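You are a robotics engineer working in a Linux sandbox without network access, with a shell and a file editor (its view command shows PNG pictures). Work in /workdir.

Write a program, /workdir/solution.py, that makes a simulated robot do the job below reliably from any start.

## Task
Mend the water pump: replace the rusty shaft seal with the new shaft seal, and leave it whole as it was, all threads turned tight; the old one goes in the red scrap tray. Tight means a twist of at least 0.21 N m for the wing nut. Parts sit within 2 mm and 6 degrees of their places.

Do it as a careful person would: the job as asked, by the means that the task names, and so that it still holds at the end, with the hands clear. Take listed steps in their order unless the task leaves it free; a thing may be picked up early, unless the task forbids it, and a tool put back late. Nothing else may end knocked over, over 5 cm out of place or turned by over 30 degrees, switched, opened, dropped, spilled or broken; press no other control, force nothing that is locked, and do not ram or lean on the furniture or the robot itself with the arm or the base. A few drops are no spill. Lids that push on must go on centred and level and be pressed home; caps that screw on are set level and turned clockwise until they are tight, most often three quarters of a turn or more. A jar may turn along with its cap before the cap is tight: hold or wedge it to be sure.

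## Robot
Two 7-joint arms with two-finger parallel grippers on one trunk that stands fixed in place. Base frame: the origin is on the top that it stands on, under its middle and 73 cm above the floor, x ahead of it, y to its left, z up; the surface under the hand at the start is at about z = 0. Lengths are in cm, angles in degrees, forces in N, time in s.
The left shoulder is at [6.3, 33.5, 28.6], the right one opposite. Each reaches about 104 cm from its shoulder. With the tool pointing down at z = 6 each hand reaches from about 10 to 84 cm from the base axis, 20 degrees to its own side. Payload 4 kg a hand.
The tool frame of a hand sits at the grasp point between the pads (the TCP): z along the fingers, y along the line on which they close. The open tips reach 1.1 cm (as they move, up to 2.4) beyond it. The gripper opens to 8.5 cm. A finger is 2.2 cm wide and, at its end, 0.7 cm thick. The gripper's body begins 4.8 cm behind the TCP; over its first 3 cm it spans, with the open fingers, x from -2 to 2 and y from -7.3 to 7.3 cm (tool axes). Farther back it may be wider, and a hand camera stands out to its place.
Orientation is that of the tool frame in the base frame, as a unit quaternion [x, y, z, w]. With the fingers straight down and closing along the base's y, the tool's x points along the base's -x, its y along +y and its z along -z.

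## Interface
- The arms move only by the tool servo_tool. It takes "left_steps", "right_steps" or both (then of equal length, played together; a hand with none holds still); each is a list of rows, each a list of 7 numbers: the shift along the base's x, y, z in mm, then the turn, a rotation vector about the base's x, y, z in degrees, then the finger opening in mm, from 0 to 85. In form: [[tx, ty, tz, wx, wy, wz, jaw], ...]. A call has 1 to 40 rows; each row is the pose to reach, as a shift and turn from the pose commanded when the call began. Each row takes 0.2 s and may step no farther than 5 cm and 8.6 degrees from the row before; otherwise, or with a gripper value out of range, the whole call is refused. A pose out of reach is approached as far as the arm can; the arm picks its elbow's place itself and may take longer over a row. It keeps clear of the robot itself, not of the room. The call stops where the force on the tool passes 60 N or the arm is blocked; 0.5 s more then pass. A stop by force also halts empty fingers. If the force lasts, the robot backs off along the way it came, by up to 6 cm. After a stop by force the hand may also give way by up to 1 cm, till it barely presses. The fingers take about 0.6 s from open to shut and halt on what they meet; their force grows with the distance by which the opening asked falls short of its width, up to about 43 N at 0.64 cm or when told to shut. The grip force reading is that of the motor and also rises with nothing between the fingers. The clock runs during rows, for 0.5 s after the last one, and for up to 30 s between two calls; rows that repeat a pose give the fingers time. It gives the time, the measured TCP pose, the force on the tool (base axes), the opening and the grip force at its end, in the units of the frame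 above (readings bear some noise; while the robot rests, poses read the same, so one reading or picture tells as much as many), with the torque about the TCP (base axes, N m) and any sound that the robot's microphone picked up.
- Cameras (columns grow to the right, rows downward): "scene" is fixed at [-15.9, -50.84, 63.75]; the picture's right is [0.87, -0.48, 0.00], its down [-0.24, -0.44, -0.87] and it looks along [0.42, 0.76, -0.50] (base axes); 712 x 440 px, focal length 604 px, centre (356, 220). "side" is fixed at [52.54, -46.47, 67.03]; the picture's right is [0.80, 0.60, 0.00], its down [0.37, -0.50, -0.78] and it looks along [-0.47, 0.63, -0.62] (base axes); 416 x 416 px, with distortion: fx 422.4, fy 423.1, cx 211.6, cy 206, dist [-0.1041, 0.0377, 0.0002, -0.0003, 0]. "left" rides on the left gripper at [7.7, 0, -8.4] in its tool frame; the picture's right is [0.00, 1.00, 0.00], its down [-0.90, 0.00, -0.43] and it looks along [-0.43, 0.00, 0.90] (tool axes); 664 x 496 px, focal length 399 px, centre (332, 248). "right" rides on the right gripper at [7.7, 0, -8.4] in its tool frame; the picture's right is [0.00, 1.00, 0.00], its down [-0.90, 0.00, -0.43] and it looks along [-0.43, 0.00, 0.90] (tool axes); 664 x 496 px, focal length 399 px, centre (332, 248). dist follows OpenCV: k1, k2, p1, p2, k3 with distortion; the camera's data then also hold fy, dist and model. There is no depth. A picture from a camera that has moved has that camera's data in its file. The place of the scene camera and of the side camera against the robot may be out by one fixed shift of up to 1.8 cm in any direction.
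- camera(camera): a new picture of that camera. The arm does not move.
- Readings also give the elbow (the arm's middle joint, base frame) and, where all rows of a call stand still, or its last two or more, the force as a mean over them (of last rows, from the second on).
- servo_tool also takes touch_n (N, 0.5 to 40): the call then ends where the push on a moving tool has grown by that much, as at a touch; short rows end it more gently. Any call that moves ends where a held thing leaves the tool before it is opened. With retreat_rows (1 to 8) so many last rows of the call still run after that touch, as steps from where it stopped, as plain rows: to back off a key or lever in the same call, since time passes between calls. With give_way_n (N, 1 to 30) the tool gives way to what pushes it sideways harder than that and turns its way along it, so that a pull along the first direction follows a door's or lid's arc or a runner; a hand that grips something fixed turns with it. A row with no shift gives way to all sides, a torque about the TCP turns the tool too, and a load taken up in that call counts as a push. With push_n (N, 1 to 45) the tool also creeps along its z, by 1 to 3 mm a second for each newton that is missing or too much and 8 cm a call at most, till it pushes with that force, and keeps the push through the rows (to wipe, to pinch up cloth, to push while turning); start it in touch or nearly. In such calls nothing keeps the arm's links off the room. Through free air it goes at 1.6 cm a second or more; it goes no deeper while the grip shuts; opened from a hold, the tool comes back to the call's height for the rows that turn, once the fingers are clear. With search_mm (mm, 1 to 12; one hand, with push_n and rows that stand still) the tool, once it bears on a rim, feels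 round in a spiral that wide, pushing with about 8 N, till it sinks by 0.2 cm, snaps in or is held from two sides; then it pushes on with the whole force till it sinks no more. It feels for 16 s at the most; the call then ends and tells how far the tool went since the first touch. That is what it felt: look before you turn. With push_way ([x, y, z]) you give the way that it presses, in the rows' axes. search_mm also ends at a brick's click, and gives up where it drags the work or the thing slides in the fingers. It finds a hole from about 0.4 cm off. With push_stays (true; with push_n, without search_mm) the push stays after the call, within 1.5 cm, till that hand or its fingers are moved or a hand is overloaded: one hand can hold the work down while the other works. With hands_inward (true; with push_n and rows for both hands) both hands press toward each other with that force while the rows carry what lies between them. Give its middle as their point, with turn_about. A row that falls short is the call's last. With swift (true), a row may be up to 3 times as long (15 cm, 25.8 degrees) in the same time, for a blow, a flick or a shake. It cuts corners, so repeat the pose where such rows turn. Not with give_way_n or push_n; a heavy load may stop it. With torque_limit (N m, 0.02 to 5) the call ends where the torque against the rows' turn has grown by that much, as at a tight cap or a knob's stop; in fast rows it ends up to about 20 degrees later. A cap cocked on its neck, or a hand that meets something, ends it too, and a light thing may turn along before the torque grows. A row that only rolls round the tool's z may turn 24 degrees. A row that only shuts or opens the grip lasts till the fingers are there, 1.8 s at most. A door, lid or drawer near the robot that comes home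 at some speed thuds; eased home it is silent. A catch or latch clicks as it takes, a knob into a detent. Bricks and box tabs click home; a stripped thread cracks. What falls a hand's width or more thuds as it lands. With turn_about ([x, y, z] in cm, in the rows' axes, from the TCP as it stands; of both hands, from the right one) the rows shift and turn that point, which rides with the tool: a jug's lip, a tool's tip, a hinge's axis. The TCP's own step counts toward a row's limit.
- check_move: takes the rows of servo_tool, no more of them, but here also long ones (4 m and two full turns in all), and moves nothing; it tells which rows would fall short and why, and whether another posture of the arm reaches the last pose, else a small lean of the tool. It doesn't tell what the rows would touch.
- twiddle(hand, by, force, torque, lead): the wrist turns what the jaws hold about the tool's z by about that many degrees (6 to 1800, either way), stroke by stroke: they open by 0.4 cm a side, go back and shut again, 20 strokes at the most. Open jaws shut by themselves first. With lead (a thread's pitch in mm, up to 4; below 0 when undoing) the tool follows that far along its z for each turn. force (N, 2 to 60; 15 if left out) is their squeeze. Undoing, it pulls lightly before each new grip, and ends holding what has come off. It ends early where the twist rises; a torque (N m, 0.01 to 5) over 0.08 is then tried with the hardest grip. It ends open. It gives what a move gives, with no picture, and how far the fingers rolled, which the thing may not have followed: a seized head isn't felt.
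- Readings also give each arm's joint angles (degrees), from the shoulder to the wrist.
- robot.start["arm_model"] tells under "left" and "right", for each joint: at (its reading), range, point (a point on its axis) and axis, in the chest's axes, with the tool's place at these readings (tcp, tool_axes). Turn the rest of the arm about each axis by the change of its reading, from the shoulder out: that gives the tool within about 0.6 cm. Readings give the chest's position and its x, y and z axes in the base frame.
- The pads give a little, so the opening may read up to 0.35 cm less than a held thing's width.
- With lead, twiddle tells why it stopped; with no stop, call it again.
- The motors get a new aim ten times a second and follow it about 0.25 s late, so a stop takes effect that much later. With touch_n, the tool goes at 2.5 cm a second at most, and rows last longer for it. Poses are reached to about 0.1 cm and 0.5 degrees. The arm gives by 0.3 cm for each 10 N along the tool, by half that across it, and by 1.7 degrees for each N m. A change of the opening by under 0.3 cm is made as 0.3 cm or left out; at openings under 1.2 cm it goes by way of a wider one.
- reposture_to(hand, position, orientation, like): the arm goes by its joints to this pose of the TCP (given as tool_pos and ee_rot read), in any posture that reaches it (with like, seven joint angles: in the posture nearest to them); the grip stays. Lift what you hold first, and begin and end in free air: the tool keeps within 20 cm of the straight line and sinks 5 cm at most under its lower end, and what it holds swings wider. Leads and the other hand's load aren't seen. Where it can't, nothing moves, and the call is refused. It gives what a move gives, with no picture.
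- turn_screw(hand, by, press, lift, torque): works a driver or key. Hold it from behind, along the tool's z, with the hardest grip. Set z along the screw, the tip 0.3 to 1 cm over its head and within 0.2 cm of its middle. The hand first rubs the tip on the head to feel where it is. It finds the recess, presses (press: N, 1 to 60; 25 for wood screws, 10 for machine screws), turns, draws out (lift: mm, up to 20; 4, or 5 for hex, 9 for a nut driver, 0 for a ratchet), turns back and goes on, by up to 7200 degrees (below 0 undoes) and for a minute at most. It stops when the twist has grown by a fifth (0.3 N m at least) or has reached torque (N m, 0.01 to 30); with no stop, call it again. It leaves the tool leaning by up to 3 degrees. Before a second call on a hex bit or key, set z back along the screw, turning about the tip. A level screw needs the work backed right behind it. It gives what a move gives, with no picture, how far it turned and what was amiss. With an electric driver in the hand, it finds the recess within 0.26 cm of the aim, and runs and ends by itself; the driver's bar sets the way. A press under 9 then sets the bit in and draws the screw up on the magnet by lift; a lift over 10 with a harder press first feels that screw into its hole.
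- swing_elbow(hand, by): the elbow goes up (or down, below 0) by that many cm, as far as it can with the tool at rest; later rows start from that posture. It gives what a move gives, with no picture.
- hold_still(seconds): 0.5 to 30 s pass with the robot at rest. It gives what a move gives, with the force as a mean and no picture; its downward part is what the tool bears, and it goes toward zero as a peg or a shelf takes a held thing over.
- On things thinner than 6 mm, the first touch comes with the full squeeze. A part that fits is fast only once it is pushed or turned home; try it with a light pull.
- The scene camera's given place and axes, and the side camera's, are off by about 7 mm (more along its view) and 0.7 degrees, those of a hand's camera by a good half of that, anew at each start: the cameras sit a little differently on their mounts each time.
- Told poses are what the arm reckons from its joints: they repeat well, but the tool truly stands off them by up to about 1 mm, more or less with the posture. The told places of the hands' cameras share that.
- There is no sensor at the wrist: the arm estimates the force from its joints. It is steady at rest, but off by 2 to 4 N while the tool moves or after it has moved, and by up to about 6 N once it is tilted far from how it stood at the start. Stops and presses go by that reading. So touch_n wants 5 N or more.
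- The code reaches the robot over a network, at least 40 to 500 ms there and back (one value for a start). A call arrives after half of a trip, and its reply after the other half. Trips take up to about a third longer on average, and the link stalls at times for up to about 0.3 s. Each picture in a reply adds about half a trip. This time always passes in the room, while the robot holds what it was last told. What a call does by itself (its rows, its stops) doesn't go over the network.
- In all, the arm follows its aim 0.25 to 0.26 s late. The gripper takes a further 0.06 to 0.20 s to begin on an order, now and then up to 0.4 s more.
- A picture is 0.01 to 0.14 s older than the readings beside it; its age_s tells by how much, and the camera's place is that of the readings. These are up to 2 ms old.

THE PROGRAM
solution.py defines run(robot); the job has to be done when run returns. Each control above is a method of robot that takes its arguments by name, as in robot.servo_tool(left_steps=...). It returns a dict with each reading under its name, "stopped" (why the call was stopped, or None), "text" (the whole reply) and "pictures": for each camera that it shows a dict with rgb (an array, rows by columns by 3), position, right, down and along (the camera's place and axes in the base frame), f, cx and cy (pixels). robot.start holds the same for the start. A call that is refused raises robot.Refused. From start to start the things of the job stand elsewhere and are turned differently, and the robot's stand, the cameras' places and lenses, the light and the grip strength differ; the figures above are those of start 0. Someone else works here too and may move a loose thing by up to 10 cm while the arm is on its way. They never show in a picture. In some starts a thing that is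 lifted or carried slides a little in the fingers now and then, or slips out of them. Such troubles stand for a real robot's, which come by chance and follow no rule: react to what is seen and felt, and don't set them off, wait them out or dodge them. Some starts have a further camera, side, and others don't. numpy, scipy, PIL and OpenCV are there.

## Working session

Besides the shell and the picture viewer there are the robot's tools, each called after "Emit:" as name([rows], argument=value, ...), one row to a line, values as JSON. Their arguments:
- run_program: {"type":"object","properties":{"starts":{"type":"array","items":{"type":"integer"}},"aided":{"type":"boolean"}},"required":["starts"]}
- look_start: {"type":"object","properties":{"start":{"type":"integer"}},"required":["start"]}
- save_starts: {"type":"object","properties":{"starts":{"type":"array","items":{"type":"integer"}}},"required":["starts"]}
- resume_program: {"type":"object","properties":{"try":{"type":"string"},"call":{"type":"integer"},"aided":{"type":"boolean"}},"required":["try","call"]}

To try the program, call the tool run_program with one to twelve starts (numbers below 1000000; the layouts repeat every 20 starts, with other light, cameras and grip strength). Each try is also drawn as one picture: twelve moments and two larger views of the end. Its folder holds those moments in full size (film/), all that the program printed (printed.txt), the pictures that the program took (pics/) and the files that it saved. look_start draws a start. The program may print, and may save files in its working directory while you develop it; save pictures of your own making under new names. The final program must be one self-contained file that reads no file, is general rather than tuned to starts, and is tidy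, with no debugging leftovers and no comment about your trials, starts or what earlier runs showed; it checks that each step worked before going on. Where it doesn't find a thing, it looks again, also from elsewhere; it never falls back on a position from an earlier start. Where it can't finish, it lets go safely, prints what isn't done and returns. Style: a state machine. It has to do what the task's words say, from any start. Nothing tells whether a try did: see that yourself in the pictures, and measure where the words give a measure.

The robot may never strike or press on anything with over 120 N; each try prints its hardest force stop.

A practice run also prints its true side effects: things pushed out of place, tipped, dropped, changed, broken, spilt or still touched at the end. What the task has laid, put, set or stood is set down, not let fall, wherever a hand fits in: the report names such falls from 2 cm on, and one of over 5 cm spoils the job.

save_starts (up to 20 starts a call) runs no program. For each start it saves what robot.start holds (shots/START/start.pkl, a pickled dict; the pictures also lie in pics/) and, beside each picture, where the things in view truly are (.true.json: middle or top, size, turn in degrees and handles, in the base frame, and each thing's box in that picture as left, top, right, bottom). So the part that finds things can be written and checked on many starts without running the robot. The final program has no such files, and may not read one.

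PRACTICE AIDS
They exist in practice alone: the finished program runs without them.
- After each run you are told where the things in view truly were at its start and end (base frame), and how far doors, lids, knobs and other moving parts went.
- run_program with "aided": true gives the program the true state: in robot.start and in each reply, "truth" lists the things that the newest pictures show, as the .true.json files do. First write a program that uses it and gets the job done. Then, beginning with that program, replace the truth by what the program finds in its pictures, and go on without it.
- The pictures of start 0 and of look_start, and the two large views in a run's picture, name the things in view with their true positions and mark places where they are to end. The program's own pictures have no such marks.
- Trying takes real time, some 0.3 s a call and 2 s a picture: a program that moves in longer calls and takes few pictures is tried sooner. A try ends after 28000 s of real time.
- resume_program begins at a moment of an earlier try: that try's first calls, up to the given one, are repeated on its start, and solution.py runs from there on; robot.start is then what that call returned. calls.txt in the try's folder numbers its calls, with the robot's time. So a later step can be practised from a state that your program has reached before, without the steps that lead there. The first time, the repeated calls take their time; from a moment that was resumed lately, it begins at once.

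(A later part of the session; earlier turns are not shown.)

```bash
cd /workdir && wc -l src/*.py && cat src/a_geom.py src/b_shapes.py src/c_view.py
```

```text
  198 src/a_geom.py
   86 src/b_shapes.py
  319 src/c_view.py
  167 src/d_arm.py
  157 src/e_scene.py
  127 src/f_plan.py
  456 src/g_job.py
 1510 total
"""Mends the water pump: nuts, cover and impeller off, seals changed, all put back and tightened.

The hand cameras find each thing by fitting a model of its shape to their pictures.
A state machine (Job) takes each next step from what is then on the pump.
Lengths are in cm, angles in degrees and forces in N, all in the base frame unless said otherwise.
"""

from collections import Counter

import cv2
import numpy as np
from scipy.optimize import minimize
from scipy.spatial.transform import Rotation


# ------------------------------------------------------------------ geometry

UP = np.array([0.0, 0.0, 1.0])


def turn(axis, degrees):
    """Rotation matrix about 'x', 'y' or 'z'."""
    c, s = np.cos(np.radians(degrees)), np.sin(np.radians(degrees))
    i = "xyz".index(axis)
    j, k = (i + 1) % 3, (i + 2) % 3
    m = np.eye(3)
    m[j, j], m[j, k], m[k, j], m[k, k] = c, -s, s, c
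    return m


def spin(vector):
    """Rotation matrix of a rotation vector in degrees."""
    return Rotation.from_rotvec(vector, degrees=True).as_matrix()


def spin_of(matrix):
    """Rotation vector, in degrees, of a rotation matrix."""
    return Rotation.from_matrix(matrix).as_rotvec(degrees=True)


def heading(vector):
    return float(np.degrees(np.arctan2(vector[1], vector[0])))


def wrap(angle, period=360.0):
    return (angle + period / 2) % period - period / 2


def unit(vectors):
    return vectors / (np.linalg.norm(vectors, axis=-1, keepdims=True) + 1e-12)


def apart(a, b):
    """Distance between two points as seen from above."""
    return float(np.hypot(a[0] - b[0], a[1] - b[1]))


class Pose:
    """A rigid frame: origin t and axes R (as columns)."""

    def __init__(self, t=(0, 0, 0), R=None):
        self.t = np.array(t, float)
        self.R = np.eye(3) if R is None else R

    def __call__(self, points):
        return np.asarray(points, float) @ self.R.T + self.t

    def __matmul__(self, other):
        return Pose(self(other.t), self.R @ other.R)

    def inverse(self):
        return Pose(-self.t @ self.R, self.R.T)

    def local(self, points):
        return (np.asarray(points, float) - self.t) @ self.R

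    def shifted(self, shift):
        return Pose(self.t + shift, self.R)

    def raised(self, height):
        return self.shifted(UP * height)

    def at_height(self, z):
        return self.raised(z - self.t[2])

    def turned(self, degrees):
        """The same frame, turned about the vertical through its origin."""
        return Pose(self.t, turn("z", degrees) @ self.R)

    @property
    def yaw(self):
        return heading(self.R[:, 1]) - 90.0

    @property
    def lean(self):
        return float(np.degrees(np.arccos(np.clip(self.R[2, 2], -1, 1))))


def upright(x, y, z=0.0, yaw=0.0):
    return Pose((x, y, z), turn("z", yaw))


class Solid:
    """A circle (given by its radius) or an anticlockwise convex polygon,
    drawn out along the z axis of its frame from low to high."""

    def __init__(self, section, low, high, frame=None, bore=0.0, tint=None, traced=True):
        self.section, self.low, self.high, self.bore = section, low, high, bore
        self.frame = frame or Pose()
        self.tint, self.traced = tint, traced
        self.radius = section if np.isscalar(section) else None
        if self.radius:
            rims = [self._circle(r) for r in (self.radius, bore) if r]
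            outline = rims[0][0]
        else:
            outline = np.array(section, float)
            sides = np.roll(outline, -1, 0) - outline
            self.normals = unit(sides[:, ::-1] * [1, -1])
            self.offsets = (self.normals * outline).sum(1)
            rims = [self._line(*pair) for pair in zip(outline, sides)]
        points, tangents = (np.vstack(column) for column in zip(*rims))
        self.corners = self.frame(self._at_both_ends(outline))
        self.points = self.frame(self._at_both_ends(points))
        self.tangents = np.tile(tangents, (2, 1)) @ self.frame.R[:, :2].T

    @staticmethod
    def _circle(radius):
        a = np.linspace(0, 2 * np.pi, int(10 + 20 * radius ** 0.8), endpoint=False)
        return radius * np.c_[np.cos(a), np.sin(a)], np.c_[-np.sin(a), np.cos(a)]

    @staticmethod
    def _line(start, side):
        n = int(1 + 5 * np.sqrt(np.linalg.norm(side)))
        return start + np.outer((np.arange(n) + 0.5) / n, side), np.tile(unit(side), (n, 1))

    def _at_both_ends(self, flat):
        return np.vstack([np.c_[flat, np.full(len(flat), z)] for z in (self.low, self.high)])

    def moved(self, pose):
        return Solid(self.section, self.low, self.high, pose @ self.frame,
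                     self.bore, self.tint, self.traced)

    def distance(self, points):
        """Roughly the distance to the surface; below zero inside."""
        p = self.frame.local(points)
        if self.radius:
            r = np.hypot(p[..., 0], p[..., 1])
            side = np.maximum(r - self.radius, self.bore - r) if self.bore else r - self.radius
        else:
            side = (p[..., :2] @ self.normals.T - self.offsets).max(-1)
        end = np.maximum(self.low - p[..., 2], p[..., 2] - self.high)
        outside = np.hypot(np.maximum(side, 0), np.maximum(end, 0))
        return outside + np.minimum(np.maximum(side, end), 0)


class Shape:
    """A thing made of solids. A body is a shape together with its pose."""

    def __init__(self, *solids):
        self.solids = solids
        traced = [s for s in solids if s.traced] or solids
        self.points = np.vstack([s.points for s in traced])
        self.tangents = np.vstack([s.tangents for s in traced])
        self.corners = np.vstack([s.corners for s in solids])
        self.low, self.high = self.corners.min(0), self.corners.max(0)


def box(x0, x1, y0, y1):
    return [(x0, y0), (x1, y0), (x1, y1), (x0, y1)]


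def bar(start, end, width):
    """The rectangle of that width along a line."""
    start, end = np.array(start), np.array(end)
    side = unit(end - start)[::-1] * [1, -1] * width / 2
    return [start + side, end + side, end - side, start - side]


def distance_to(bodies, points, limit):
    """Distance of each point to the nearest of the bodies, up to a limit."""
    nearest = np.full(points.shape[:-1], float(limit))
    for shape, pose in bodies:
        p = pose.local(points)
        close = ((p > shape.low - limit) & (p < shape.high + limit)).all(-1)
        if close.any():
            p = p[close]
            nearest[close] = np.min([nearest[close]] + [s.distance(p) for s in shape.solids], 0)
    return nearest


def line(start, end, step, twist=8.0):
    """Poses from start (left out) to end, no more than step and twist apart."""
    shift, rotation = end.t - start.t, spin_of(end.R @ start.R.T)
    n = int(max(np.linalg.norm(shift) / step, np.linalg.norm(rotation) / twist)) + 1
    return [Pose(start.t + shift * k / n, spin(rotation * k / n) @ start.R)
            for k in range(1, n + 1)]


# ------------------------------------------------------- shapes of the things
# The pump's frame: z along the shaft, the studs on y, the outlet toward -x.
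# A part's frame lies in the middle of its foot and is turned like the pump's.

ALONG_X = np.array([[0.0, 0, 1], [1, 0, 0], [0, 1, 0]])
STUDS = (-5.6, 5.6)
STUD_TOP, SHAFT_TOP = 15.8, 14.0
SEAL_SEAT, IMPELLER_SEAT, COVER_SEAT, NUT_SEAT = 10.7, 12.2, 10.4, 14.1
PLATE_TOP, TRAY_FLOOR = 0.6, 0.4
WING = [(0.82, 0.12), (1.6, 1.1), (1.45, 1.9), (1.03, 1.9), (0.48, 0.8)]
VANE = [(1.0, 0.55), (1.1, 1.35), (0.9, 2.1), (0.42, 2.8)]

PLATE = Solid(box(-7, 7, -7, 7), 0, PLATE_TOP)
PUMP = Shape(
    PLATE,
    *[Solid(0.47, 1.12, 1.13, Pose((x, y, 0))) for x in (-5.8, 5.8) for y in (-5.8, 5.8)],
    Solid(5.2, PLATE_TOP, 7.8, traced=False),
    Solid(4.7, 2.0, 7.8, tint="green", traced=False),
    Solid(box(-7.6, -3, -2.7, 2.7), 2, 6.5, traced=False),
    Solid(4.2, 7.8, 9.6, tint="green", traced=False),
    Solid(4.4, 9.6, COVER_SEAT, tint="green"),
    Solid(box(-1.1, 1.1, -6.6, 6.6), 9.5, COVER_SEAT + 0.05, tint="green", traced=False),
    Solid(3.52, COVER_SEAT, SEAL_SEAT),
    Solid(0.5, SEAL_SEAT, SHAFT_TOP - 0.15, traced=False),
    Solid(0.41, SHAFT_TOP - 1, SHAFT_TOP),
    *[Solid(0.3, COVER_SEAT, STUD_TOP - 0.2, Pose((0, y, 0)), traced=False) for y in STUDS],
    *[Solid(0.2, STUD_TOP - 1, STUD_TOP, Pose((0, y, 0))) for y in STUDS])
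COVER = Shape(
    Solid(4.2, 0, 3.3, tint="green"),
    Solid(4.0, 3.0, 3.78, tint="green"),
    Solid(1.7, 3.7, 5.8, tint="green", traced=False),
    Solid(1.61, 5.99, 6.0, bore=1.23),
    Solid(1.18, -6.6, -3, Pose((0, 0, 1.7), ALONG_X), tint="green"),
    Solid(box(-0.3, 0.3, -5, 5), 0, 3, tint="green", traced=False),
    *[Solid(0.84, 0, 3.7, Pose((0, y, 0)), bore=0.36, tint="green") for y in STUDS])
NUT = Shape(
    Solid(0.75, 0, 0.93, bore=0.33, tint="brass"),
    *[Solid(WING, -0.16, 0.16, Pose(R=turn("z", a) @ ALONG_X), tint="brass") for a in (0, 180)])
IMPELLER = Shape(
    Solid(2.9, 0, 0.25, bore=0.55, tint="brass"),
    Solid(1.1, 0.1, 1.9, bore=0.55, tint="brass"),
    *[Solid(bar(VANE[i], VANE[i + 1], 0.15), 0.25, 0.9 - 0.08 * i, Pose(R=turn("z", a)), tint="brass")
      for i in range(3) for a in range(0, 360, 60)])
NEW_SEAL = Shape(Solid(1.26, 0, 1.5, bore=0.58, tint="black"))
OLD_SEAL = Shape(Solid(1.26, 0, 1.5, bore=0.58, tint="rust"))
WHOLE_PUMP = Shape(*PUMP.solids,
                   *[s.moved(Pose(UP * COVER_SEAT)) for s in COVER.solids],
                   *[s.moved(Pose((0, y, NUT_SEAT))) for s in NUT.solids for y in STUDS])
TRAY = Shape(Solid(box(-6.3, 6.3, -4.8, 4.8), 0, TRAY_FLOOR, tint="red", traced=False),
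             *[Solid(box(x - 0.15, x + 0.15, -4.7, 4.7), 0, 3, tint="red") for x in (-6.35, 6.35)],
             *[Solid(box(-6.2, 6.2, y - 0.15, y + 0.15), 0, 3, tint="red") for y in (-4.85, 4.85)])
LEAFLET = Shape(Solid(box(-0.05, 0, -21, 21), 0, 29.7, Pose(R=turn("y", 27)), tint="white"),
                Solid([(0.2, 0), (19.3, 0), (13.4, 26)], -20.9, 20.9, Pose(R=turn("x", 90)), traced=False))


class Kind:
    """How a kind of thing looks and where the fingers take it.

    middle:   height of its middle over its foot
    blob:     radius of its patch of colour, seen from above
    period:   the turn after which it looks the same again (0 if it is round)
    width:    how wide it is between the pads
    pinch:    height over its foot at which the pads close on it
    tips:     height over its foot down to which the finger tips go
    """

    def __init__(self, shape, tint, middle, blob, period, width=0.0, pinch=0.0, tips=0.0):
        self.shape, self.tint, self.middle, self.blob = shape, tint, UP * middle, blob
        self.period, self.width, self.pinch, self.tips = period, width, pinch, tips
        self.radius = np.hypot(*shape.corners.T[:2]).max()
        corners = shape.corners[::len(shape.corners) // 30 | 1] - self.middle
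        self.cloud = self.middle + np.vstack([corners * scale for scale in (0.95, 0.65, 0.35)])
        self.rests = [Pose()]


KINDS = {
    "pump": Kind(WHOLE_PUMP, "green", 12.0, 4.6, 360),
    "nut": Kind(NUT, "brass", 0.8, 0.9, 180, width=3.2, pinch=1.1, tips=0.3),
    "cover": Kind(COVER, "green", 3.0, 4.2, 360, width=3.4, pinch=5.1, tips=4.2),
    "impeller": Kind(IMPELLER, "brass", 0.6, 2.9, 60, width=2.2, pinch=1.5, tips=1.0),
    "old seal": Kind(OLD_SEAL, "rust", 0.75, 1.3, 0, width=2.6, pinch=0.8, tips=0.25),
    "new seal": Kind(NEW_SEAL, "black", 0.75, 1.3, 0, width=2.55, pinch=0.8, tips=0.25),
    "tray": Kind(TRAY, "red", 1.5, 5.5, 180),
}


# -------------------------------------------------------------------- vision

CAMERA_MOUNT = Pose((7.68, 0, -8.42), turn("y", -25.47) @ turn("z", 90))
RAY_STEPS = np.geomspace(0.06, 22, 40)
CELL = 0.25
MAP = np.moveaxis(np.mgrid[-20:70:CELL, -60:60:CELL], 0, -1)

# How far a fit may move a thing: along x, y, z in cm, about them in degrees.
ON_LEVEL = (1, 1, 0.02, 0.2, 0.2, 15)
GRIPPED = (0.2, 0.1, 0.02, 0.3, 0.3, 4)
SLID = (0.5, 0.1, 0.5, 5, 10, 5)
LENS_DOUBT = (0.2, 0.2, 0.4, 0.3, 0.3, 0.3)


def sample(image, pixels):
    """Bilinear values of an image at an (n, m, 2) array of pixels."""
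    return cv2.remap(image, pixels.astype(np.float32), None, cv2.INTER_LINEAR,
                     borderMode=cv2.BORDER_CONSTANT)


def disc(radius):
    size = 2 * int(round(radius)) + 1
    return cv2.getStructuringElement(cv2.MORPH_ELLIPSE, (size, size))


def tip_reach(width):
    """How far the finger tips stand beyond the TCP at an opening."""
    return float(np.interp(width, [0, 3, 4.5, 6, 8.5], [2.4, 2.35, 2.15, 1.9, 1.1]))


def finger_shape(width):
    """The fingers and their links in the tool frame, as they block the view."""
    w, tip = width / 2, tip_reach(width)
    solids = []
    for frame in (Pose(), Pose(R=turn("z", 180))):
        solids += [Solid(box(-1.15, 1.15, w, w + 0.8), tip - 3.9, tip + 0.05, frame),
                   Solid(box(-0.8, 0.8, w, w + 1.6), tip - 5, tip - 0.9, frame),
                   Solid(box(-1.4, 1.4, w + 0.3, w + 3), -4.5, tip - 3.7, frame),
                   Solid(box(-2.0, 2.0, w + 1.5, w + 4.5), -5.5, tip - 4.6, frame)]
    return Shape(*solids)


class Lens:
    """What is known of a hand camera: its true place and how it shows the bench."""

    def __init__(self):
        self.error = Pose()
        self.offset = np.zeros(3)
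        self.calibrated = False
        self.bench = None


class View:
    """A picture of a hand camera, with the place it was taken from."""

    def __init__(self, picture, tcp, width, lens):
        self.rgb = cv2.GaussianBlur(np.asarray(picture["rgb"], np.float32), (0, 0), 0.8)
        self.size = np.array(self.rgb.shape[1::-1])
        self.f = picture["f"]
        self.centre = np.array([picture["cx"], picture["cy"]]) - 0.5
        axes = np.c_[picture["right"], picture["down"], picture["along"]]
        self.told = Pose(picture["position"], Rotation.from_matrix(axes).as_matrix())
        self.offset = (self.told @ CAMERA_MOUNT.inverse()).t - tcp
        self.lens = lens
        r, g, b = np.moveaxis(np.log(self.rgb + 2), -1, 0)
        self.colour = np.dstack([r - g, g - b, g])
        gx, gy = (cv2.Sobel(self.rgb, -1, i, 1 - i, scale=1 / 8) for i in (1, 0))
        xx, xy, yy = (gx * gx).mean(2), (gx * gy).mean(2), (gy * gy).mean(2)
        floor = (1.2 + 0.02 * self.rgb.mean(2)) ** 2
        self.grain = np.dstack([xx - yy, 2 * xy]) / (xx + yy + floor)[..., None]
        fingers = self.silhouette([(finger_shape(width), self.tool)])
        self.field = 1 - cv2.dilate(fingers, disc(3 if lens.calibrated else 18))
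        if lens.bench is None:
            ahead = np.moveaxis(np.mgrid[10:32, -35:35, 0:1], 0, -1)[:, :, 0]
            pixels = self.project(ahead)
            lens.bench = np.median(sample(self.colour, pixels)[sample(self.field, pixels) > 0], 0)

    @property
    def pose(self):
        return self.told.shifted(-self.lens.offset) @ self.lens.error

    @property
    def tool(self):
        return self.told.shifted(-self.lens.offset) @ CAMERA_MOUNT.inverse()

    def project(self, points):
        p = self.pose.local(points)
        return self.centre + self.f * p[..., :2] / np.maximum(p[..., 2:], 0.5)

    def scale_at(self, point):
        """Pixels per cm."""
        return self.f / max(self.pose.local(point)[2], 5.0)

    def on_plane(self, pixels, z):
        """Where the rays through the pixels meet the level plane at z."""
        pose, flat = self.pose, (np.asarray(pixels, float) - self.centre) / self.f
        rays = flat @ pose.R[:, :2].T + pose.R[:, 2]
        return pose.t + rays * (z - pose.t[2]) / np.minimum(rays[..., 2:], -1e-3)

    def from_above(self, mask, z):
        """A mask of the picture, laid out on the map at height z."""
        points = np.dstack([MAP, np.full(MAP.shape[:2], z)])
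        return sample(mask.astype(np.float32), self.project(points).clip(-9, 9999))

    def tinted(self, tint):
        """Mask of the pixels of a colour."""
        red, yellow, light = np.moveaxis(self.colour - self.lens.bench, -1, 0)
        tests = {
            "bench": lambda: (abs(red) < 0.07) & (abs(yellow) < 0.07) & (abs(light + 0.2) < 0.5),
            "white": lambda: (light - 3 * yellow > 0.35) & (abs(red) < 0.12) & (light > -0.1),
            "black": lambda: (light < -0.7) & (abs(red + 0.05) < 0.18) & (abs(yellow + 0.08) < 0.2),
            "green": lambda: red < -0.45,
            "brass": lambda: (yellow > 0.2) & (red > -0.15) & (red < 0.6 * yellow),
            "rust": lambda: (red > 0.2) & (yellow > 0.15 * red) & (yellow < 1.3 * red),
            "red": lambda: (red > 0.45) & (yellow < 0.15 * red),
        }
        return tests[tint]() * self.field

    def silhouette(self, bodies, tint=None):
        """Mask of the pixels that the bodies (or their solids of one tint) cover."""
        mask = np.zeros(self.size[::-1], np.uint8)
        for shape, pose in bodies:
            for solid in shape.solids:
                if tint in (None, solid.tint):
                    pixels = (self.project(pose(solid.corners)) * 16).round().astype(np.int32)
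                    cv2.fillConvexPoly(mask, cv2.convexHull(pixels), 1, shift=4)
        return mask

    def sees(self, points, bodies):
        """Which points are in the picture, hidden by neither a finger nor a body."""
        pixels = self.project(points)
        seen = ((pixels > 4) & (pixels < self.size - 5)).all(1)
        seen[seen] = self.field[tuple(pixels[seen].round().astype(int).T[::-1])] > 0
        seen[seen] = in_sight(self.pose.t, points[seen], bodies)
        return seen

    def covers(self, kind, pose, others):
        """Whether most of such a thing would be in sight at that pose."""
        return self.sees(pose(kind.cloud), others).mean() > 0.75

    def visible_edges(self, bodies, others):
        """The bodies' edge points in sight, with their pixels and normals."""
        points = np.vstack([pose(shape.points) for shape, pose in bodies])
        tangents = np.vstack([shape.tangents @ pose.R.T for shape, pose in bodies])
        seen = self.sees(points, [*bodies, *others])
        pixels = self.project(points[seen])
        along = unit(self.project(points[seen] + 0.01 * tangents[seen]) - pixels)
        return points[seen], pixels, along[:, ::-1] * [1, -1]

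    def agreement(self, pixels, normals):
        """From -1 to 1: how clearly an edge with that normal runs through each pixel."""
        x, y = normals.T
        return (sample(self.grain, pixels) * np.c_[x * x - y * y, 2 * x * y]).sum(-1)

    def best_shift(self, pixels, normals, span):
        """The shift, within span pixels, that lays the edges best on the picture's."""
        if len(pixels) < 12:
            return np.zeros(2), 0.0
        steps = 1.5 * np.arange(-int(span / 1.5), int(span / 1.5) + 1)
        shifts = np.stack(np.meshgrid(steps, steps), -1).reshape(-1, 1, 2)
        every = len(pixels) // 400 + 1
        merit = self.agreement(shifts + pixels[::every], normals[::every]).mean(1)
        return shifts[merit.argmax(), 0], float(merit.max())

    def nearest_edges(self, pixels, normals, reach):
        """The edge of the picture next to each pixel along its normal, and its weight."""
        steps = np.arange(-reach - 1, reach + 1.1, 0.5)
        profile = sample(self.rgb, pixels[:, None] + normals[:, None] * steps[:, None])
        slope = np.linalg.norm(profile[:, 2:] - profile[:, :-2], axis=2)
        before, here, after = slope[:, :-2], slope[:, 1:-1], slope[:, 2:]
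        steps = steps[2:-2]
        merit = (here >= before) * (here >= after) * here / (here + 12)
        best = (np.arange(len(pixels)), (merit * np.exp(-(steps / reach) ** 2)).argmax(1))
        bend = np.maximum(2 * here[best] - before[best] - after[best], 1e-3)
        offset = steps[best[1]] + np.clip(0.25 * (after[best] - before[best]) / bend, -0.5, 0.5)
        found = pixels + normals * offset[:, None]
        return found, self.agreement(found[None], normals)[0].clip(0, 1) * (merit[best] > 0)

    def edge_score(self, bodies, others=()):
        """From 0 to 1: how well the bodies' edges show."""
        return self.best_shift(*self.visible_edges(bodies, others)[1:], 0)[1]

    def tint_score(self, kind, pose, others):
        """Up to 1: how well the thing's colour fills its outline and ends there."""
        inside, tinted = self.silhouette([(kind.shape, pose)], kind.tint), self.tinted(kind.tint)
        pixels = np.argwhere(inside)
        pixels = pixels[::len(pixels) // 200 + 1]
        top = pose(kind.shape.corners)[:, 2].max()
        seen = pixels[self.sees(self.on_plane(pixels[:, ::-1], top), others)]
        if len(seen) < 0.25 * len(pixels) + 5:
            return 0.0
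        around = cv2.dilate(inside, disc(0.5 * self.scale_at(pose.t))) * self.field
        around = around > cv2.dilate(inside | self.silhouette(others), disc(1))
        return tinted[tuple(seen.T)].mean() - tinted[around].sum() / (around.sum() + 20)

    def score(self, kind, pose, others):
        """Up to 1: how well the picture shows such a thing at that pose."""
        return (self.edge_score([(kind.shape, pose)], others) + self.tint_score(kind, pose, others)) / 2


def in_sight(eye, points, bodies):
    """Which points no body hides from the eye."""
    path = points[:, None] + unit(eye - points)[:, None] * RAY_STEPS[:, None]
    return (distance_to(bodies, path, 0.01) > -0.01).all(1)


def fit(views, bodies, pivot, freedom, others=(), span=0.0, lens=None):
    """The move about the pivot that lays the bodies' edges on those of the pictures.

    They are first looked for up to span cm aside. A lens is fitted along, if given.
    """
    spread = np.r_[freedom, LENS_DOUBT if lens else ()]

    def move_for(x):
        step = x * spread
        if lens:
            lens.error = Pose(step[6:9], spin(step[9:]))
        return Pose(pivot(step[:3]), spin(pivot.R @ step[3:6])) @ Pose(-pivot.t)

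    def misses(x):
        move = move_for(x)
        return np.concatenate([((view.project(move(points)) - found) * normals).sum(1)
                               for view, points, normals, found, _ in matches])

    x, ones = np.zeros(len(spread)), np.eye(len(spread))
    for reach, aside in ((5, span), (4, 0), (3, 0), (2, 0), (2, 0)):
        move, matches = move_for(x), []
        for view in views:
            points, pixels, normals = view.visible_edges([(s, move @ p) for s, p in bodies], others)
            if len(points) >= 12:
                shift, _ = view.best_shift(pixels, normals, aside * view.scale_at(points.mean(0)))
                matches.append((view, move.local(points), normals,
                                *view.nearest_edges(pixels + shift, normals, reach)))
        if not matches:
            break
        trust = np.concatenate([match[-1] for match in matches])
        for tolerance in (50 if aside else reach, reach / 2, reach / 3):
            miss = misses(x)
            slopes = np.array([misses(x + 1e-3 * e) - miss for e in ones]) / 1e-3
            weighted = slopes * trust / (1 + (miss / tolerance) ** 2) / 4
            x = x - np.linalg.solve(weighted @ slopes.T + ones, weighted @ miss + x)
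    return move_for(x)


def settle(view, kind, pose, freedom, others, span=0.0, axes=None):
    """The pose near the given one that fits the picture best, with its score."""
    pivot = Pose(pose(kind.middle), axes)
    pose = fit([view], [(kind.shape, pose)], pivot, freedom, others, span) @ pose
    return view.score(kind, pose, others), pose


def patches(view, mask, z, radius, count):
    """Middles of the patches of a mask that are most like a level disc of that radius."""
    plan = view.from_above(mask, z)
    inner, outer = (cv2.filter2D(plan, -1, d / d.sum())
                    for d in (disc(radius / CELL), disc(1.8 * radius / CELL)))
    merit, found = inner - outer, []
    while len(found) < count and merit.max() > 0.15:
        peak = MAP[np.unravel_index(merit.argmax(), merit.shape)]
        merit[np.linalg.norm(MAP - peak, axis=-1) < 2 * radius] = 0
        found.append(peak)
    return found


def best(scored, count=1):
    """The best of some (score, ...) tuples."""
    return sorted(scored, key=lambda entry: -entry[0])[:count]


def overlap(view, evidence, kind, pose, span):
    """The pose, up to span cm aside, at which the outline covers most evidence, with its share."""
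    middle = pose(kind.middle)
    outline = view.silhouette([(kind.shape, pose)], kind.tint)
    x, y, w, h = cv2.boundingRect(outline)
    if w * h == 0:
        return 0.0, pose
    n = int(span * view.scale_at(middle))
    window = sample(evidence, np.dstack(np.meshgrid(np.arange(x - n, x + w + n),
                                                    np.arange(y - n, y + h + n))))
    sums = cv2.matchTemplate(window, outline[y:y + h, x:x + w].astype(np.float32), cv2.TM_CCORR)
    _, total, _, at = cv2.minMaxLoc(sums)
    shift = view.on_plane(view.project(middle) + at - n, middle[2]) - middle
    return total / (outline.sum() + (window > 0).sum()), pose.shifted(shift)


def detect(view, kind, others, floor=lambda point: 0.0):
    """Poses at which the picture may show such a thing at rest, with their scores."""
    known = cv2.dilate(view.silhouette(others), disc(2))
    tinted = view.tinted(kind.tint)
    if kind.tint == "black":
        tinted = tinted * (1 - known)
    else:
        tinted = tinted * (1 - cv2.dilate(view.silhouette(others, kind.tint), disc(4)))
    evidence = np.where(tinted, 1, -1.0 * view.field * (1 - known)).astype(np.float32)
    found = []
    for spot in patches(view, tinted, kind.middle[2], kind.blob, 3):
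        guesses = [overlap(view, evidence, kind, upright(*spot, floor(spot), yaw) @ rest, 0.8 * kind.blob)
                   for rest in kind.rests
                   for yaw in range(0, 360 if rest.lean else kind.period or 1, 12)]
        found += best(settle(view, kind, pose, ON_LEVEL, others, 0.4)
                      for share, pose in best(guesses, 5) if share > 0.12)
    return found


def find_leaflet(views):
    """Pose of the sheet that covers most white and least bench, or None."""
    maps = [view.tinted("white").astype(np.float32) - view.tinted("bench") for view in views]

    def misfit(x):
        sheet = [(LEAFLET, upright(x[0], x[1], 0, x[2]))]
        return -sum(float(m[v.silhouette(sheet, "white") > 0].sum()) for v, m in zip(views, maps))

    first = min(np.mgrid[24:60:6, -32:33:8, -30:31:30].reshape(3, -1).T, key=misfit)
    simplex = first + np.vstack([np.zeros(3), np.diag([3, 4, 12])])
    result = minimize(misfit, first, method="Nelder-Mead",
                      options={"initial_simplex": simplex, "xatol": 0.1, "fatol": 20})
    return upright(*result.x[:2], 0, result.x[2]) if result.fun < -1500 else None
```

```bash
cd /workdir && cat src/d_arm.py src/e_scene.py
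```

```text
# ---------------------------------------------------------------------- arms

UPPER_ARM, FOREARM, HAND = 42.1, 31.4, 30.95
WIDE_OPEN = 8.5
FINGER_BALLS = 16


class Setback(Exception):
    """A step did not work; the job goes on from where things now are."""


class Stuck(Exception):
    """The job cannot be finished."""


def tool_pose(point, yaw, tilt=0.0):
    """The fingers pointing down, leant by tilt about the line on which they close."""
    return Pose(point, turn("z", yaw) @ turn("y", 180 + tilt))


def hand_balls(width):
    """Balls (x, y, z, radius) in the tool frame that hold the hand; those of the fingers first."""
    w, tip = width / 2, tip_reach(width)
    fingers = [(0.7, w + 0.35, tip - 0.4, 0.4), (0.55, w + 0.7, tip - 1.5, 0.7),
               (0.4, w + 0.9, tip - 3.0, 0.9), (0.6, w + 1.7, -2.5, 1.6),
               (0.3, 0.6 * w + 2.8, -4.7, 2.2), (0.3, 4.9, -7, 2.5)]
    balls = [(a * x, b * y, z, r) for x, y, z, r in fingers for a in (1, -1) for b in (1, -1)]
    balls += [(0, 0, -z, 4.5) for z in (11, 15, 19, 23)] + [(0, 0, -27, 5), (0, 0, -HAND, 5.8)]
    balls += [(8.2, 0, -10, 2.7), (-4.2, 0, -10, 2.8), (5.7, 2.5, -15.4, 3), (5.7, -2.5, -15.4, 3)]
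    return np.array(balls)


class Arm:
    """One arm. Its pose and jaw are those last commanded; lengths are in cm."""

    def __init__(self, robot, side):
        self.robot, self.side = robot, side
        self.sign = 1 if side == "right" else -1
        self.shoulder = np.array([6.2, -33.2 * self.sign, 28.6])
        self.lens = Lens()
        self.reply = robot.start
        self.pose, self.jaw = self.measured, min(self.width, WIDE_OPEN)

    def reading(self, name):
        return self.reply[f"{self.side}_{name}"]

    @property
    def measured(self):
        return Pose(self.reading("tool_pos"), Rotation.from_quat(self.reading("ee_rot")).as_matrix())

    @property
    def width(self):
        return self.reading("width")

    @property
    def squeeze(self):
        return self.reading("grasp_force")

    def posture(self, tool):
        """Angles of trunk, shoulder, elbow and the three of the wrist, with the elbow on top."""
        wrist = tool((0, 0, -HAND)) - self.shoulder
        cos = np.clip((wrist @ wrist - UPPER_ARM ** 2 - FOREARM ** 2) / (2 * UPPER_ARM * FOREARM), -1, 1)
        elbow = np.degrees(np.arccos(cos))
        shoulder = (heading((wrist[2], np.hypot(*wrist[:2])))
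                    - heading((UPPER_ARM + FOREARM * cos, FOREARM * np.sqrt(1 - cos ** 2))))
        m = turn("y", -shoulder - elbow) @ turn("z", -heading(wrist)) @ tool.R @ turn("z", 180)
        return np.array([heading(wrist), shoulder, elbow,
                         heading(m[:, 2]), Pose(R=m).lean, heading((-m[2, 0], m[2, 1]))])

    def reaches(self, tool):
        trunk, _, elbow, twist, bend, roll = self.posture(tool)
        return abs(trunk) < 165 and 18 < elbow < 142 and abs(twist) < 110 and 12 < bend < 112 and abs(roll) < 168

    def links(self, angles):
        """The tool's pose, the wrist and the elbow in a posture."""
        trunk, shoulder, elbow, twist, bend, roll = angles
        upper = Pose(self.shoulder, turn("z", trunk) @ turn("y", shoulder))
        fore = upper @ Pose(UP * UPPER_ARM, turn("y", elbow))
        hand = fore @ Pose(UP * FOREARM, turn("z", twist) @ turn("y", bend) @ turn("z", roll - 180))
        return hand @ Pose(UP * HAND), hand.t, fore.t

    def arc(self, start, end):
        """Tool poses on the straight way of the joints from start (left out) to end."""
        postures = np.linspace(self.posture(start), self.posture(end), int(self.effort(start, end) / 7.5) + 2)
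        return [self.links(angles)[0] for angles in postures[1:]]

    def effort(self, start, end):
        """How far the joints have to go, the slow ones counting more."""
        return np.linalg.norm((self.posture(end) - self.posture(start)) * (2.2, 2, 1.5, 1, 1, 1))

    def look(self):
        picture = self.robot.camera(camera=self.side)["pictures"][self.side]
        return View(picture, self.measured.t, self.width, self.lens)

    def servo(self, rows, checked=True, **options):
        """Plays rows of shift (mm), turn and opening (mm); tells whether they were stopped."""
        rows = np.array(rows, float)
        self.reply = self.robot.servo_tool(**{f"{self.side}_steps": rows.tolist()}, **options)
        self.pose = Pose(self.pose.t + rows[-1, :3] / 10, spin(rows[-1, 3:6]) @ self.pose.R)
        stopped = bool(self.reply["stopped"])
        if stopped or not checked:
            self.pose = self.measured
        elif not self.is_at(self.pose):
            self.pose = self.measured
            raise Setback(f"the {self.side} arm fell short")
        return stopped

    def is_at(self, tool):
        now = self.measured
        return np.linalg.norm(now.t - tool.t) < 0.8 and np.linalg.norm(spin_of(now.R @ tool.R.T)) < 5

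    def follow(self, path, **options):
        """Goes through the poses; tells whether it was stopped on the way."""
        for part in np.array_split(np.array(path, object), len(path) // 21 + 1):
            rows = [[*10 * (p.t - self.pose.t), *spin_of(p.R @ self.pose.R.T), 10 * self.jaw] for p in part]
            if self.servo(rows, **options):
                return True
        return False

    def glide(self, *tools, step=3.2):
        """Goes through free air, straight from pose to pose."""
        if self.follow([p for a, b in zip((self.pose, *tools), tools) for p in line(a, b, step, 8.4)]):
            raise Setback(f"the {self.side} arm was stopped")

    def feel(self, z, force):
        """Goes straight up or down to height z or to a touch; tells how far short it ended."""
        start = self.pose
        self.follow(line(start, start.at_height(z), 0.35), touch_n=force)
        self.pose = start.at_height(self.pose.t[2])
        return abs(self.pose.t[2] - z)

    def find_hole(self):
        """Feels round with a light push till what the hand holds sinks."""
        if not self.follow([self.pose] * 3, checked=False, push_n=8, push_way=[0, 0, -1], search_mm=3):
            self.follow(line(self.pose, self.pose.raised(1.5), 0.5), checked=False)

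    def twist(self):
        """The torque about the vertical on the resting hand, in N m."""
        readings = []
        for _ in range(3):
            self.reply = self.robot.hold_still(seconds=0.5)
            readings.append(self.reading("torque")[2])
        return np.mean(readings)

    def set_jaw(self, width):
        self.jaw = width
        self.follow([self.pose] * 2)

    def roll(self, degrees, rise=0.0, jaw=None, **options):
        """Sets the jaw, if given, then turns about the vertical; tells whether it was stopped."""
        n = int(abs(degrees) / 12.1) + 1
        self.jaw = self.jaw if jaw is None else jaw
        return self.servo([[0, 0, 10 * rise * k / n, 0, 0, degrees * k / n, 10 * self.jaw]
                           for k in range(1 if jaw is None else 0, n + 1)], **options)

    def swing(self, tool):
        """Goes to the pose by its joints and ends with the elbow on top."""
        trunk, shoulder, elbow, twist, bend, roll = self.posture(tool).tolist()
        like = [self.sign * trunk, shoulder, 0.0, elbow, -self.sign * twist, bend, -self.sign * roll]
        self.reply = self.robot.reposture_to(hand=self.side, position=tool.t.tolist(), like=like,
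                                             orientation=Rotation.from_matrix(tool.R).as_quat().tolist())
        self.pose = tool
        if self.reply["stopped"] or not self.is_at(tool):
            self.pose = self.measured
            raise Setback(f"the {self.side} arm did not get there")


# ------------------------------------------------------------- the work place

MOUNTED, LOOSE, HELD, MISSING = "mounted", "loose", "held", "missing"
SURE = 0.5

MAST = Shape(Solid(5.4, 0, 8), Solid(box(-10, 6, -3.5, 3.5), 7, 12),
             Solid(2.4, 0, 70, Pose((0, 0, 11), turn("y", -12.5))))
COLUMN = Shape(Solid(4.9, 0, 33))
RESTING_ARM = Shape(Solid(5.3, -7.3, 7.3, Pose((0, 0, 28.6), turn("x", 90))), Solid(5.5, 0, 76))
BACKGROUND = Shape(Solid(box(60, 70, -150, 150), 0, 150),
                   *[Solid(box(-30, 70, y - 40, y + 40), 0, 28) for y in (-96, 96)])


class Thing:
    """One of the job's things: where it was last seen, and where on the pump it belongs."""

    def __init__(self, name, kind, state, seat=(0, 0, 0), pin_top=0.0):
        self.name, self.kind, self.state = name, KINDS[kind], state
        self.seat, self.pin_top = Pose(seat), pin_top
        self.pose = None
        self.threaded = self.tight = kind == "nut"

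    @property
    def body(self):
        return self.kind.shape, self.pose

    @property
    def middle(self):
        return self.pose(self.kind.middle)


class Scene:
    """Where everything is, as far as the pictures have shown."""

    def __init__(self):
        self.pump = self.leaflet = None
        self.bench = np.zeros(MAP.shape[:2], bool)
        self.nuts = [Thing(f"{which} wing nut", "nut", MOUNTED, (0, y, NUT_SEAT), STUD_TOP)
                     for which, y in zip(("first", "second"), STUDS)]
        self.cover = Thing("cover", "cover", MOUNTED, UP * COVER_SEAT, STUD_TOP)
        self.impeller = Thing("impeller", "impeller", MOUNTED, UP * IMPELLER_SEAT, SHAFT_TOP)
        self.old_seal = Thing("rusty seal", "old seal", MOUNTED, UP * SEAL_SEAT, SHAFT_TOP)
        self.new_seal = Thing("new seal", "new seal", MISSING, UP * SEAL_SEAT, SHAFT_TOP)
        self.tray = Thing("scrap tray", "tray", MISSING)
        self.things = [self.tray, self.cover, self.impeller, *self.nuts, self.old_seal, self.new_seal]

    def those(self, *states):
        return [thing for thing in self.things if thing.state in states]

    def fixtures(self):
        robot = [(MAST, Pose()), (COLUMN, upright(6, 33)), (COLUMN, upright(6, -33))]
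        return robot + [(LEAFLET, self.leaflet)] * bool(self.leaflet)

    def bodies(self, but=None, states=(MOUNTED, LOOSE, HELD)):
        return [(PUMP, self.pump), *self.fixtures(), *[t.body for t in self.those(*states) if t is not but]]

    def place_pump(self, pose):
        self.pump = pose
        for thing in self.those(MOUNTED):
            thing.pose = pose @ thing.seat

    def shift_pump(self, move):
        self.pump = move @ self.pump
        for thing in self.those(MOUNTED):
            thing.pose = move @ thing.pose

    def assembly(self):
        return [(PUMP, self.pump)] + [thing.body for thing in self.those(MOUNTED)]

    def unfinished(self):
        """The parts that are not yet in place, in the order in which they go on."""
        return [thing for thing in (self.new_seal, self.impeller, self.cover, *self.nuts)
                if thing.state != MOUNTED or thing in self.nuts and not thing.tight]

    def over_tray(self, point):
        return self.tray.state == LOOSE and bool((abs(self.tray.pose.local(point)[:2]) < (6, 4.5)).all())

    def scrapped(self):
        seal = self.old_seal
        return seal.state == LOOSE and self.over_tray(seal.middle)

    def floor(self, thing, spot):
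        """Height of what the thing would rest on at that spot."""
        point = (*spot[:2], 0)
        if thing is self.tray:
            return 0.0
        if abs(self.pump.local(point)).max() < 7:
            return PLATE_TOP
        return TRAY_FLOOR if self.over_tray(point) else 0.0

    def note_bench(self, view):
        self.bench |= view.from_above(view.tinted("bench") > view.silhouette(self.bodies()), 0) > 0.5

    def refit_pump(self, view, but=None):
        """Takes up the small offset of the arm in its present posture."""
        riders = [t for t in self.those(MOUNTED) if t is not but and t not in self.nuts]
        others = [t.body for t in self.those(MOUNTED, HELD) if t not in riders]
        self.shift_pump(fit([view], [(PUMP, self.pump)] + [t.body for t in riders],
                            self.pump, (0.1, 0.1, 0, 0, 0, 0), others))

    def inspect(self, view, thing):
        """Measures the turn and the height of a part on its pin; returns the height of its foot."""
        self.refit_pump(view, thing)
        kind, others, seat = thing.kind, self.bodies(thing), self.pump @ thing.seat
        freedom = (0.02, 0.02, 0.3, 0, 0, 10 * (kind.period > 0))
        score, pose = settle(view, kind, upright(*seat.t[:2], thing.pose.t[2], thing.pose.yaw), freedom, others)
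        if score < SURE + 0.15:
            guesses = [seat.at_height(z).turned(yaw) for z in np.arange(seat.t[2], thing.pin_top, 0.3)
                       for yaw in range(0, kind.period % 360 or 1, 12)]
            guesses = best(((view.edge_score([(kind.shape, p)], others), p) for p in guesses), 3)
            score, pose = best([(score, pose)] + [settle(view, kind, p, freedom, others) for _, p in guesses])[0]
        if score < SURE - 0.15:
            thing.state, thing.threaded, thing.tight = MISSING, False, False
            raise Setback(f"the {thing.name} is not on the pump")
        thing.pose = upright(*seat.t[:2], pose.t[2], pose.yaw)
        return pose.t[2]

    def review(self, view):
        """Brings the loose things up to date with a picture; returns those that it shows."""
        shown = []
        for thing in self.those(LOOSE):
            others = self.bodies(thing)
            if view.covers(thing.kind, thing.pose, others):
                score, pose = settle(view, thing.kind, thing.pose, ON_LEVEL, others, 0.5)
                if score > SURE - 0.1:
                    thing.pose = pose
                    shown.append(thing)
                else:
                    thing.state = MISSING
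        for thing in self.those(MISSING) + [t for t in self.those(LOOSE) if t not in shown]:
            others = self.bodies(thing)
            for score, pose in best(detect(view, thing.kind, others, lambda spot: self.floor(thing, spot))):
                moved = thing.state == LOOSE and score > SURE + 0.15 and 1 < apart(pose.t, thing.pose.t) < 15
                if (moved or thing.state == MISSING and score > SURE) and view.covers(thing.kind, pose, others):
                    thing.pose, thing.state = pose, LOOSE
                    shown.append(thing)
        self.note_bench(view)
        return shown

    def free_spots(self, thing, arm):
        """Spots of bare bench for the thing, the roomiest and handiest first."""
        bare = cv2.morphologyEx(self.bench.astype(np.uint8), cv2.MORPH_CLOSE, disc(3))
        edge = cv2.distanceTransform(np.pad(bare, 1), cv2.DIST_L2, 5)[1:-1, 1:-1] * CELL
        spots, edge = MAP[::4, ::4].reshape(-1, 2), edge[::4, ::4].ravel() - thing.kind.radius
        room = distance_to(self.bodies(thing), np.c_[spots, np.full(len(spots), 0.3)], 20) - thing.kind.radius
        reach = np.linalg.norm(spots - arm.shoulder[:2], axis=1)
        column = np.hypot(spots[:, 0] - 6, abs(spots[:, 1]) - 33)
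        merit = (np.minimum(room, 6) - 0.1 * np.linalg.norm(spots - self.pump.t[:2], axis=1)
                 - 0.3 * np.maximum(abs(reach - 47) - 14, 0) - 0.3 * np.maximum(20 - column, 0))
        merit[(edge < 0.5) | (room < 1.5)] = -np.inf
        chosen = []
        while len(chosen) < 6 and np.isfinite(merit.max()):
            chosen.append(spots[merit.argmax()])
            merit[np.linalg.norm(spots - chosen[-1], axis=1) < 7] = -np.inf
        return chosen
```

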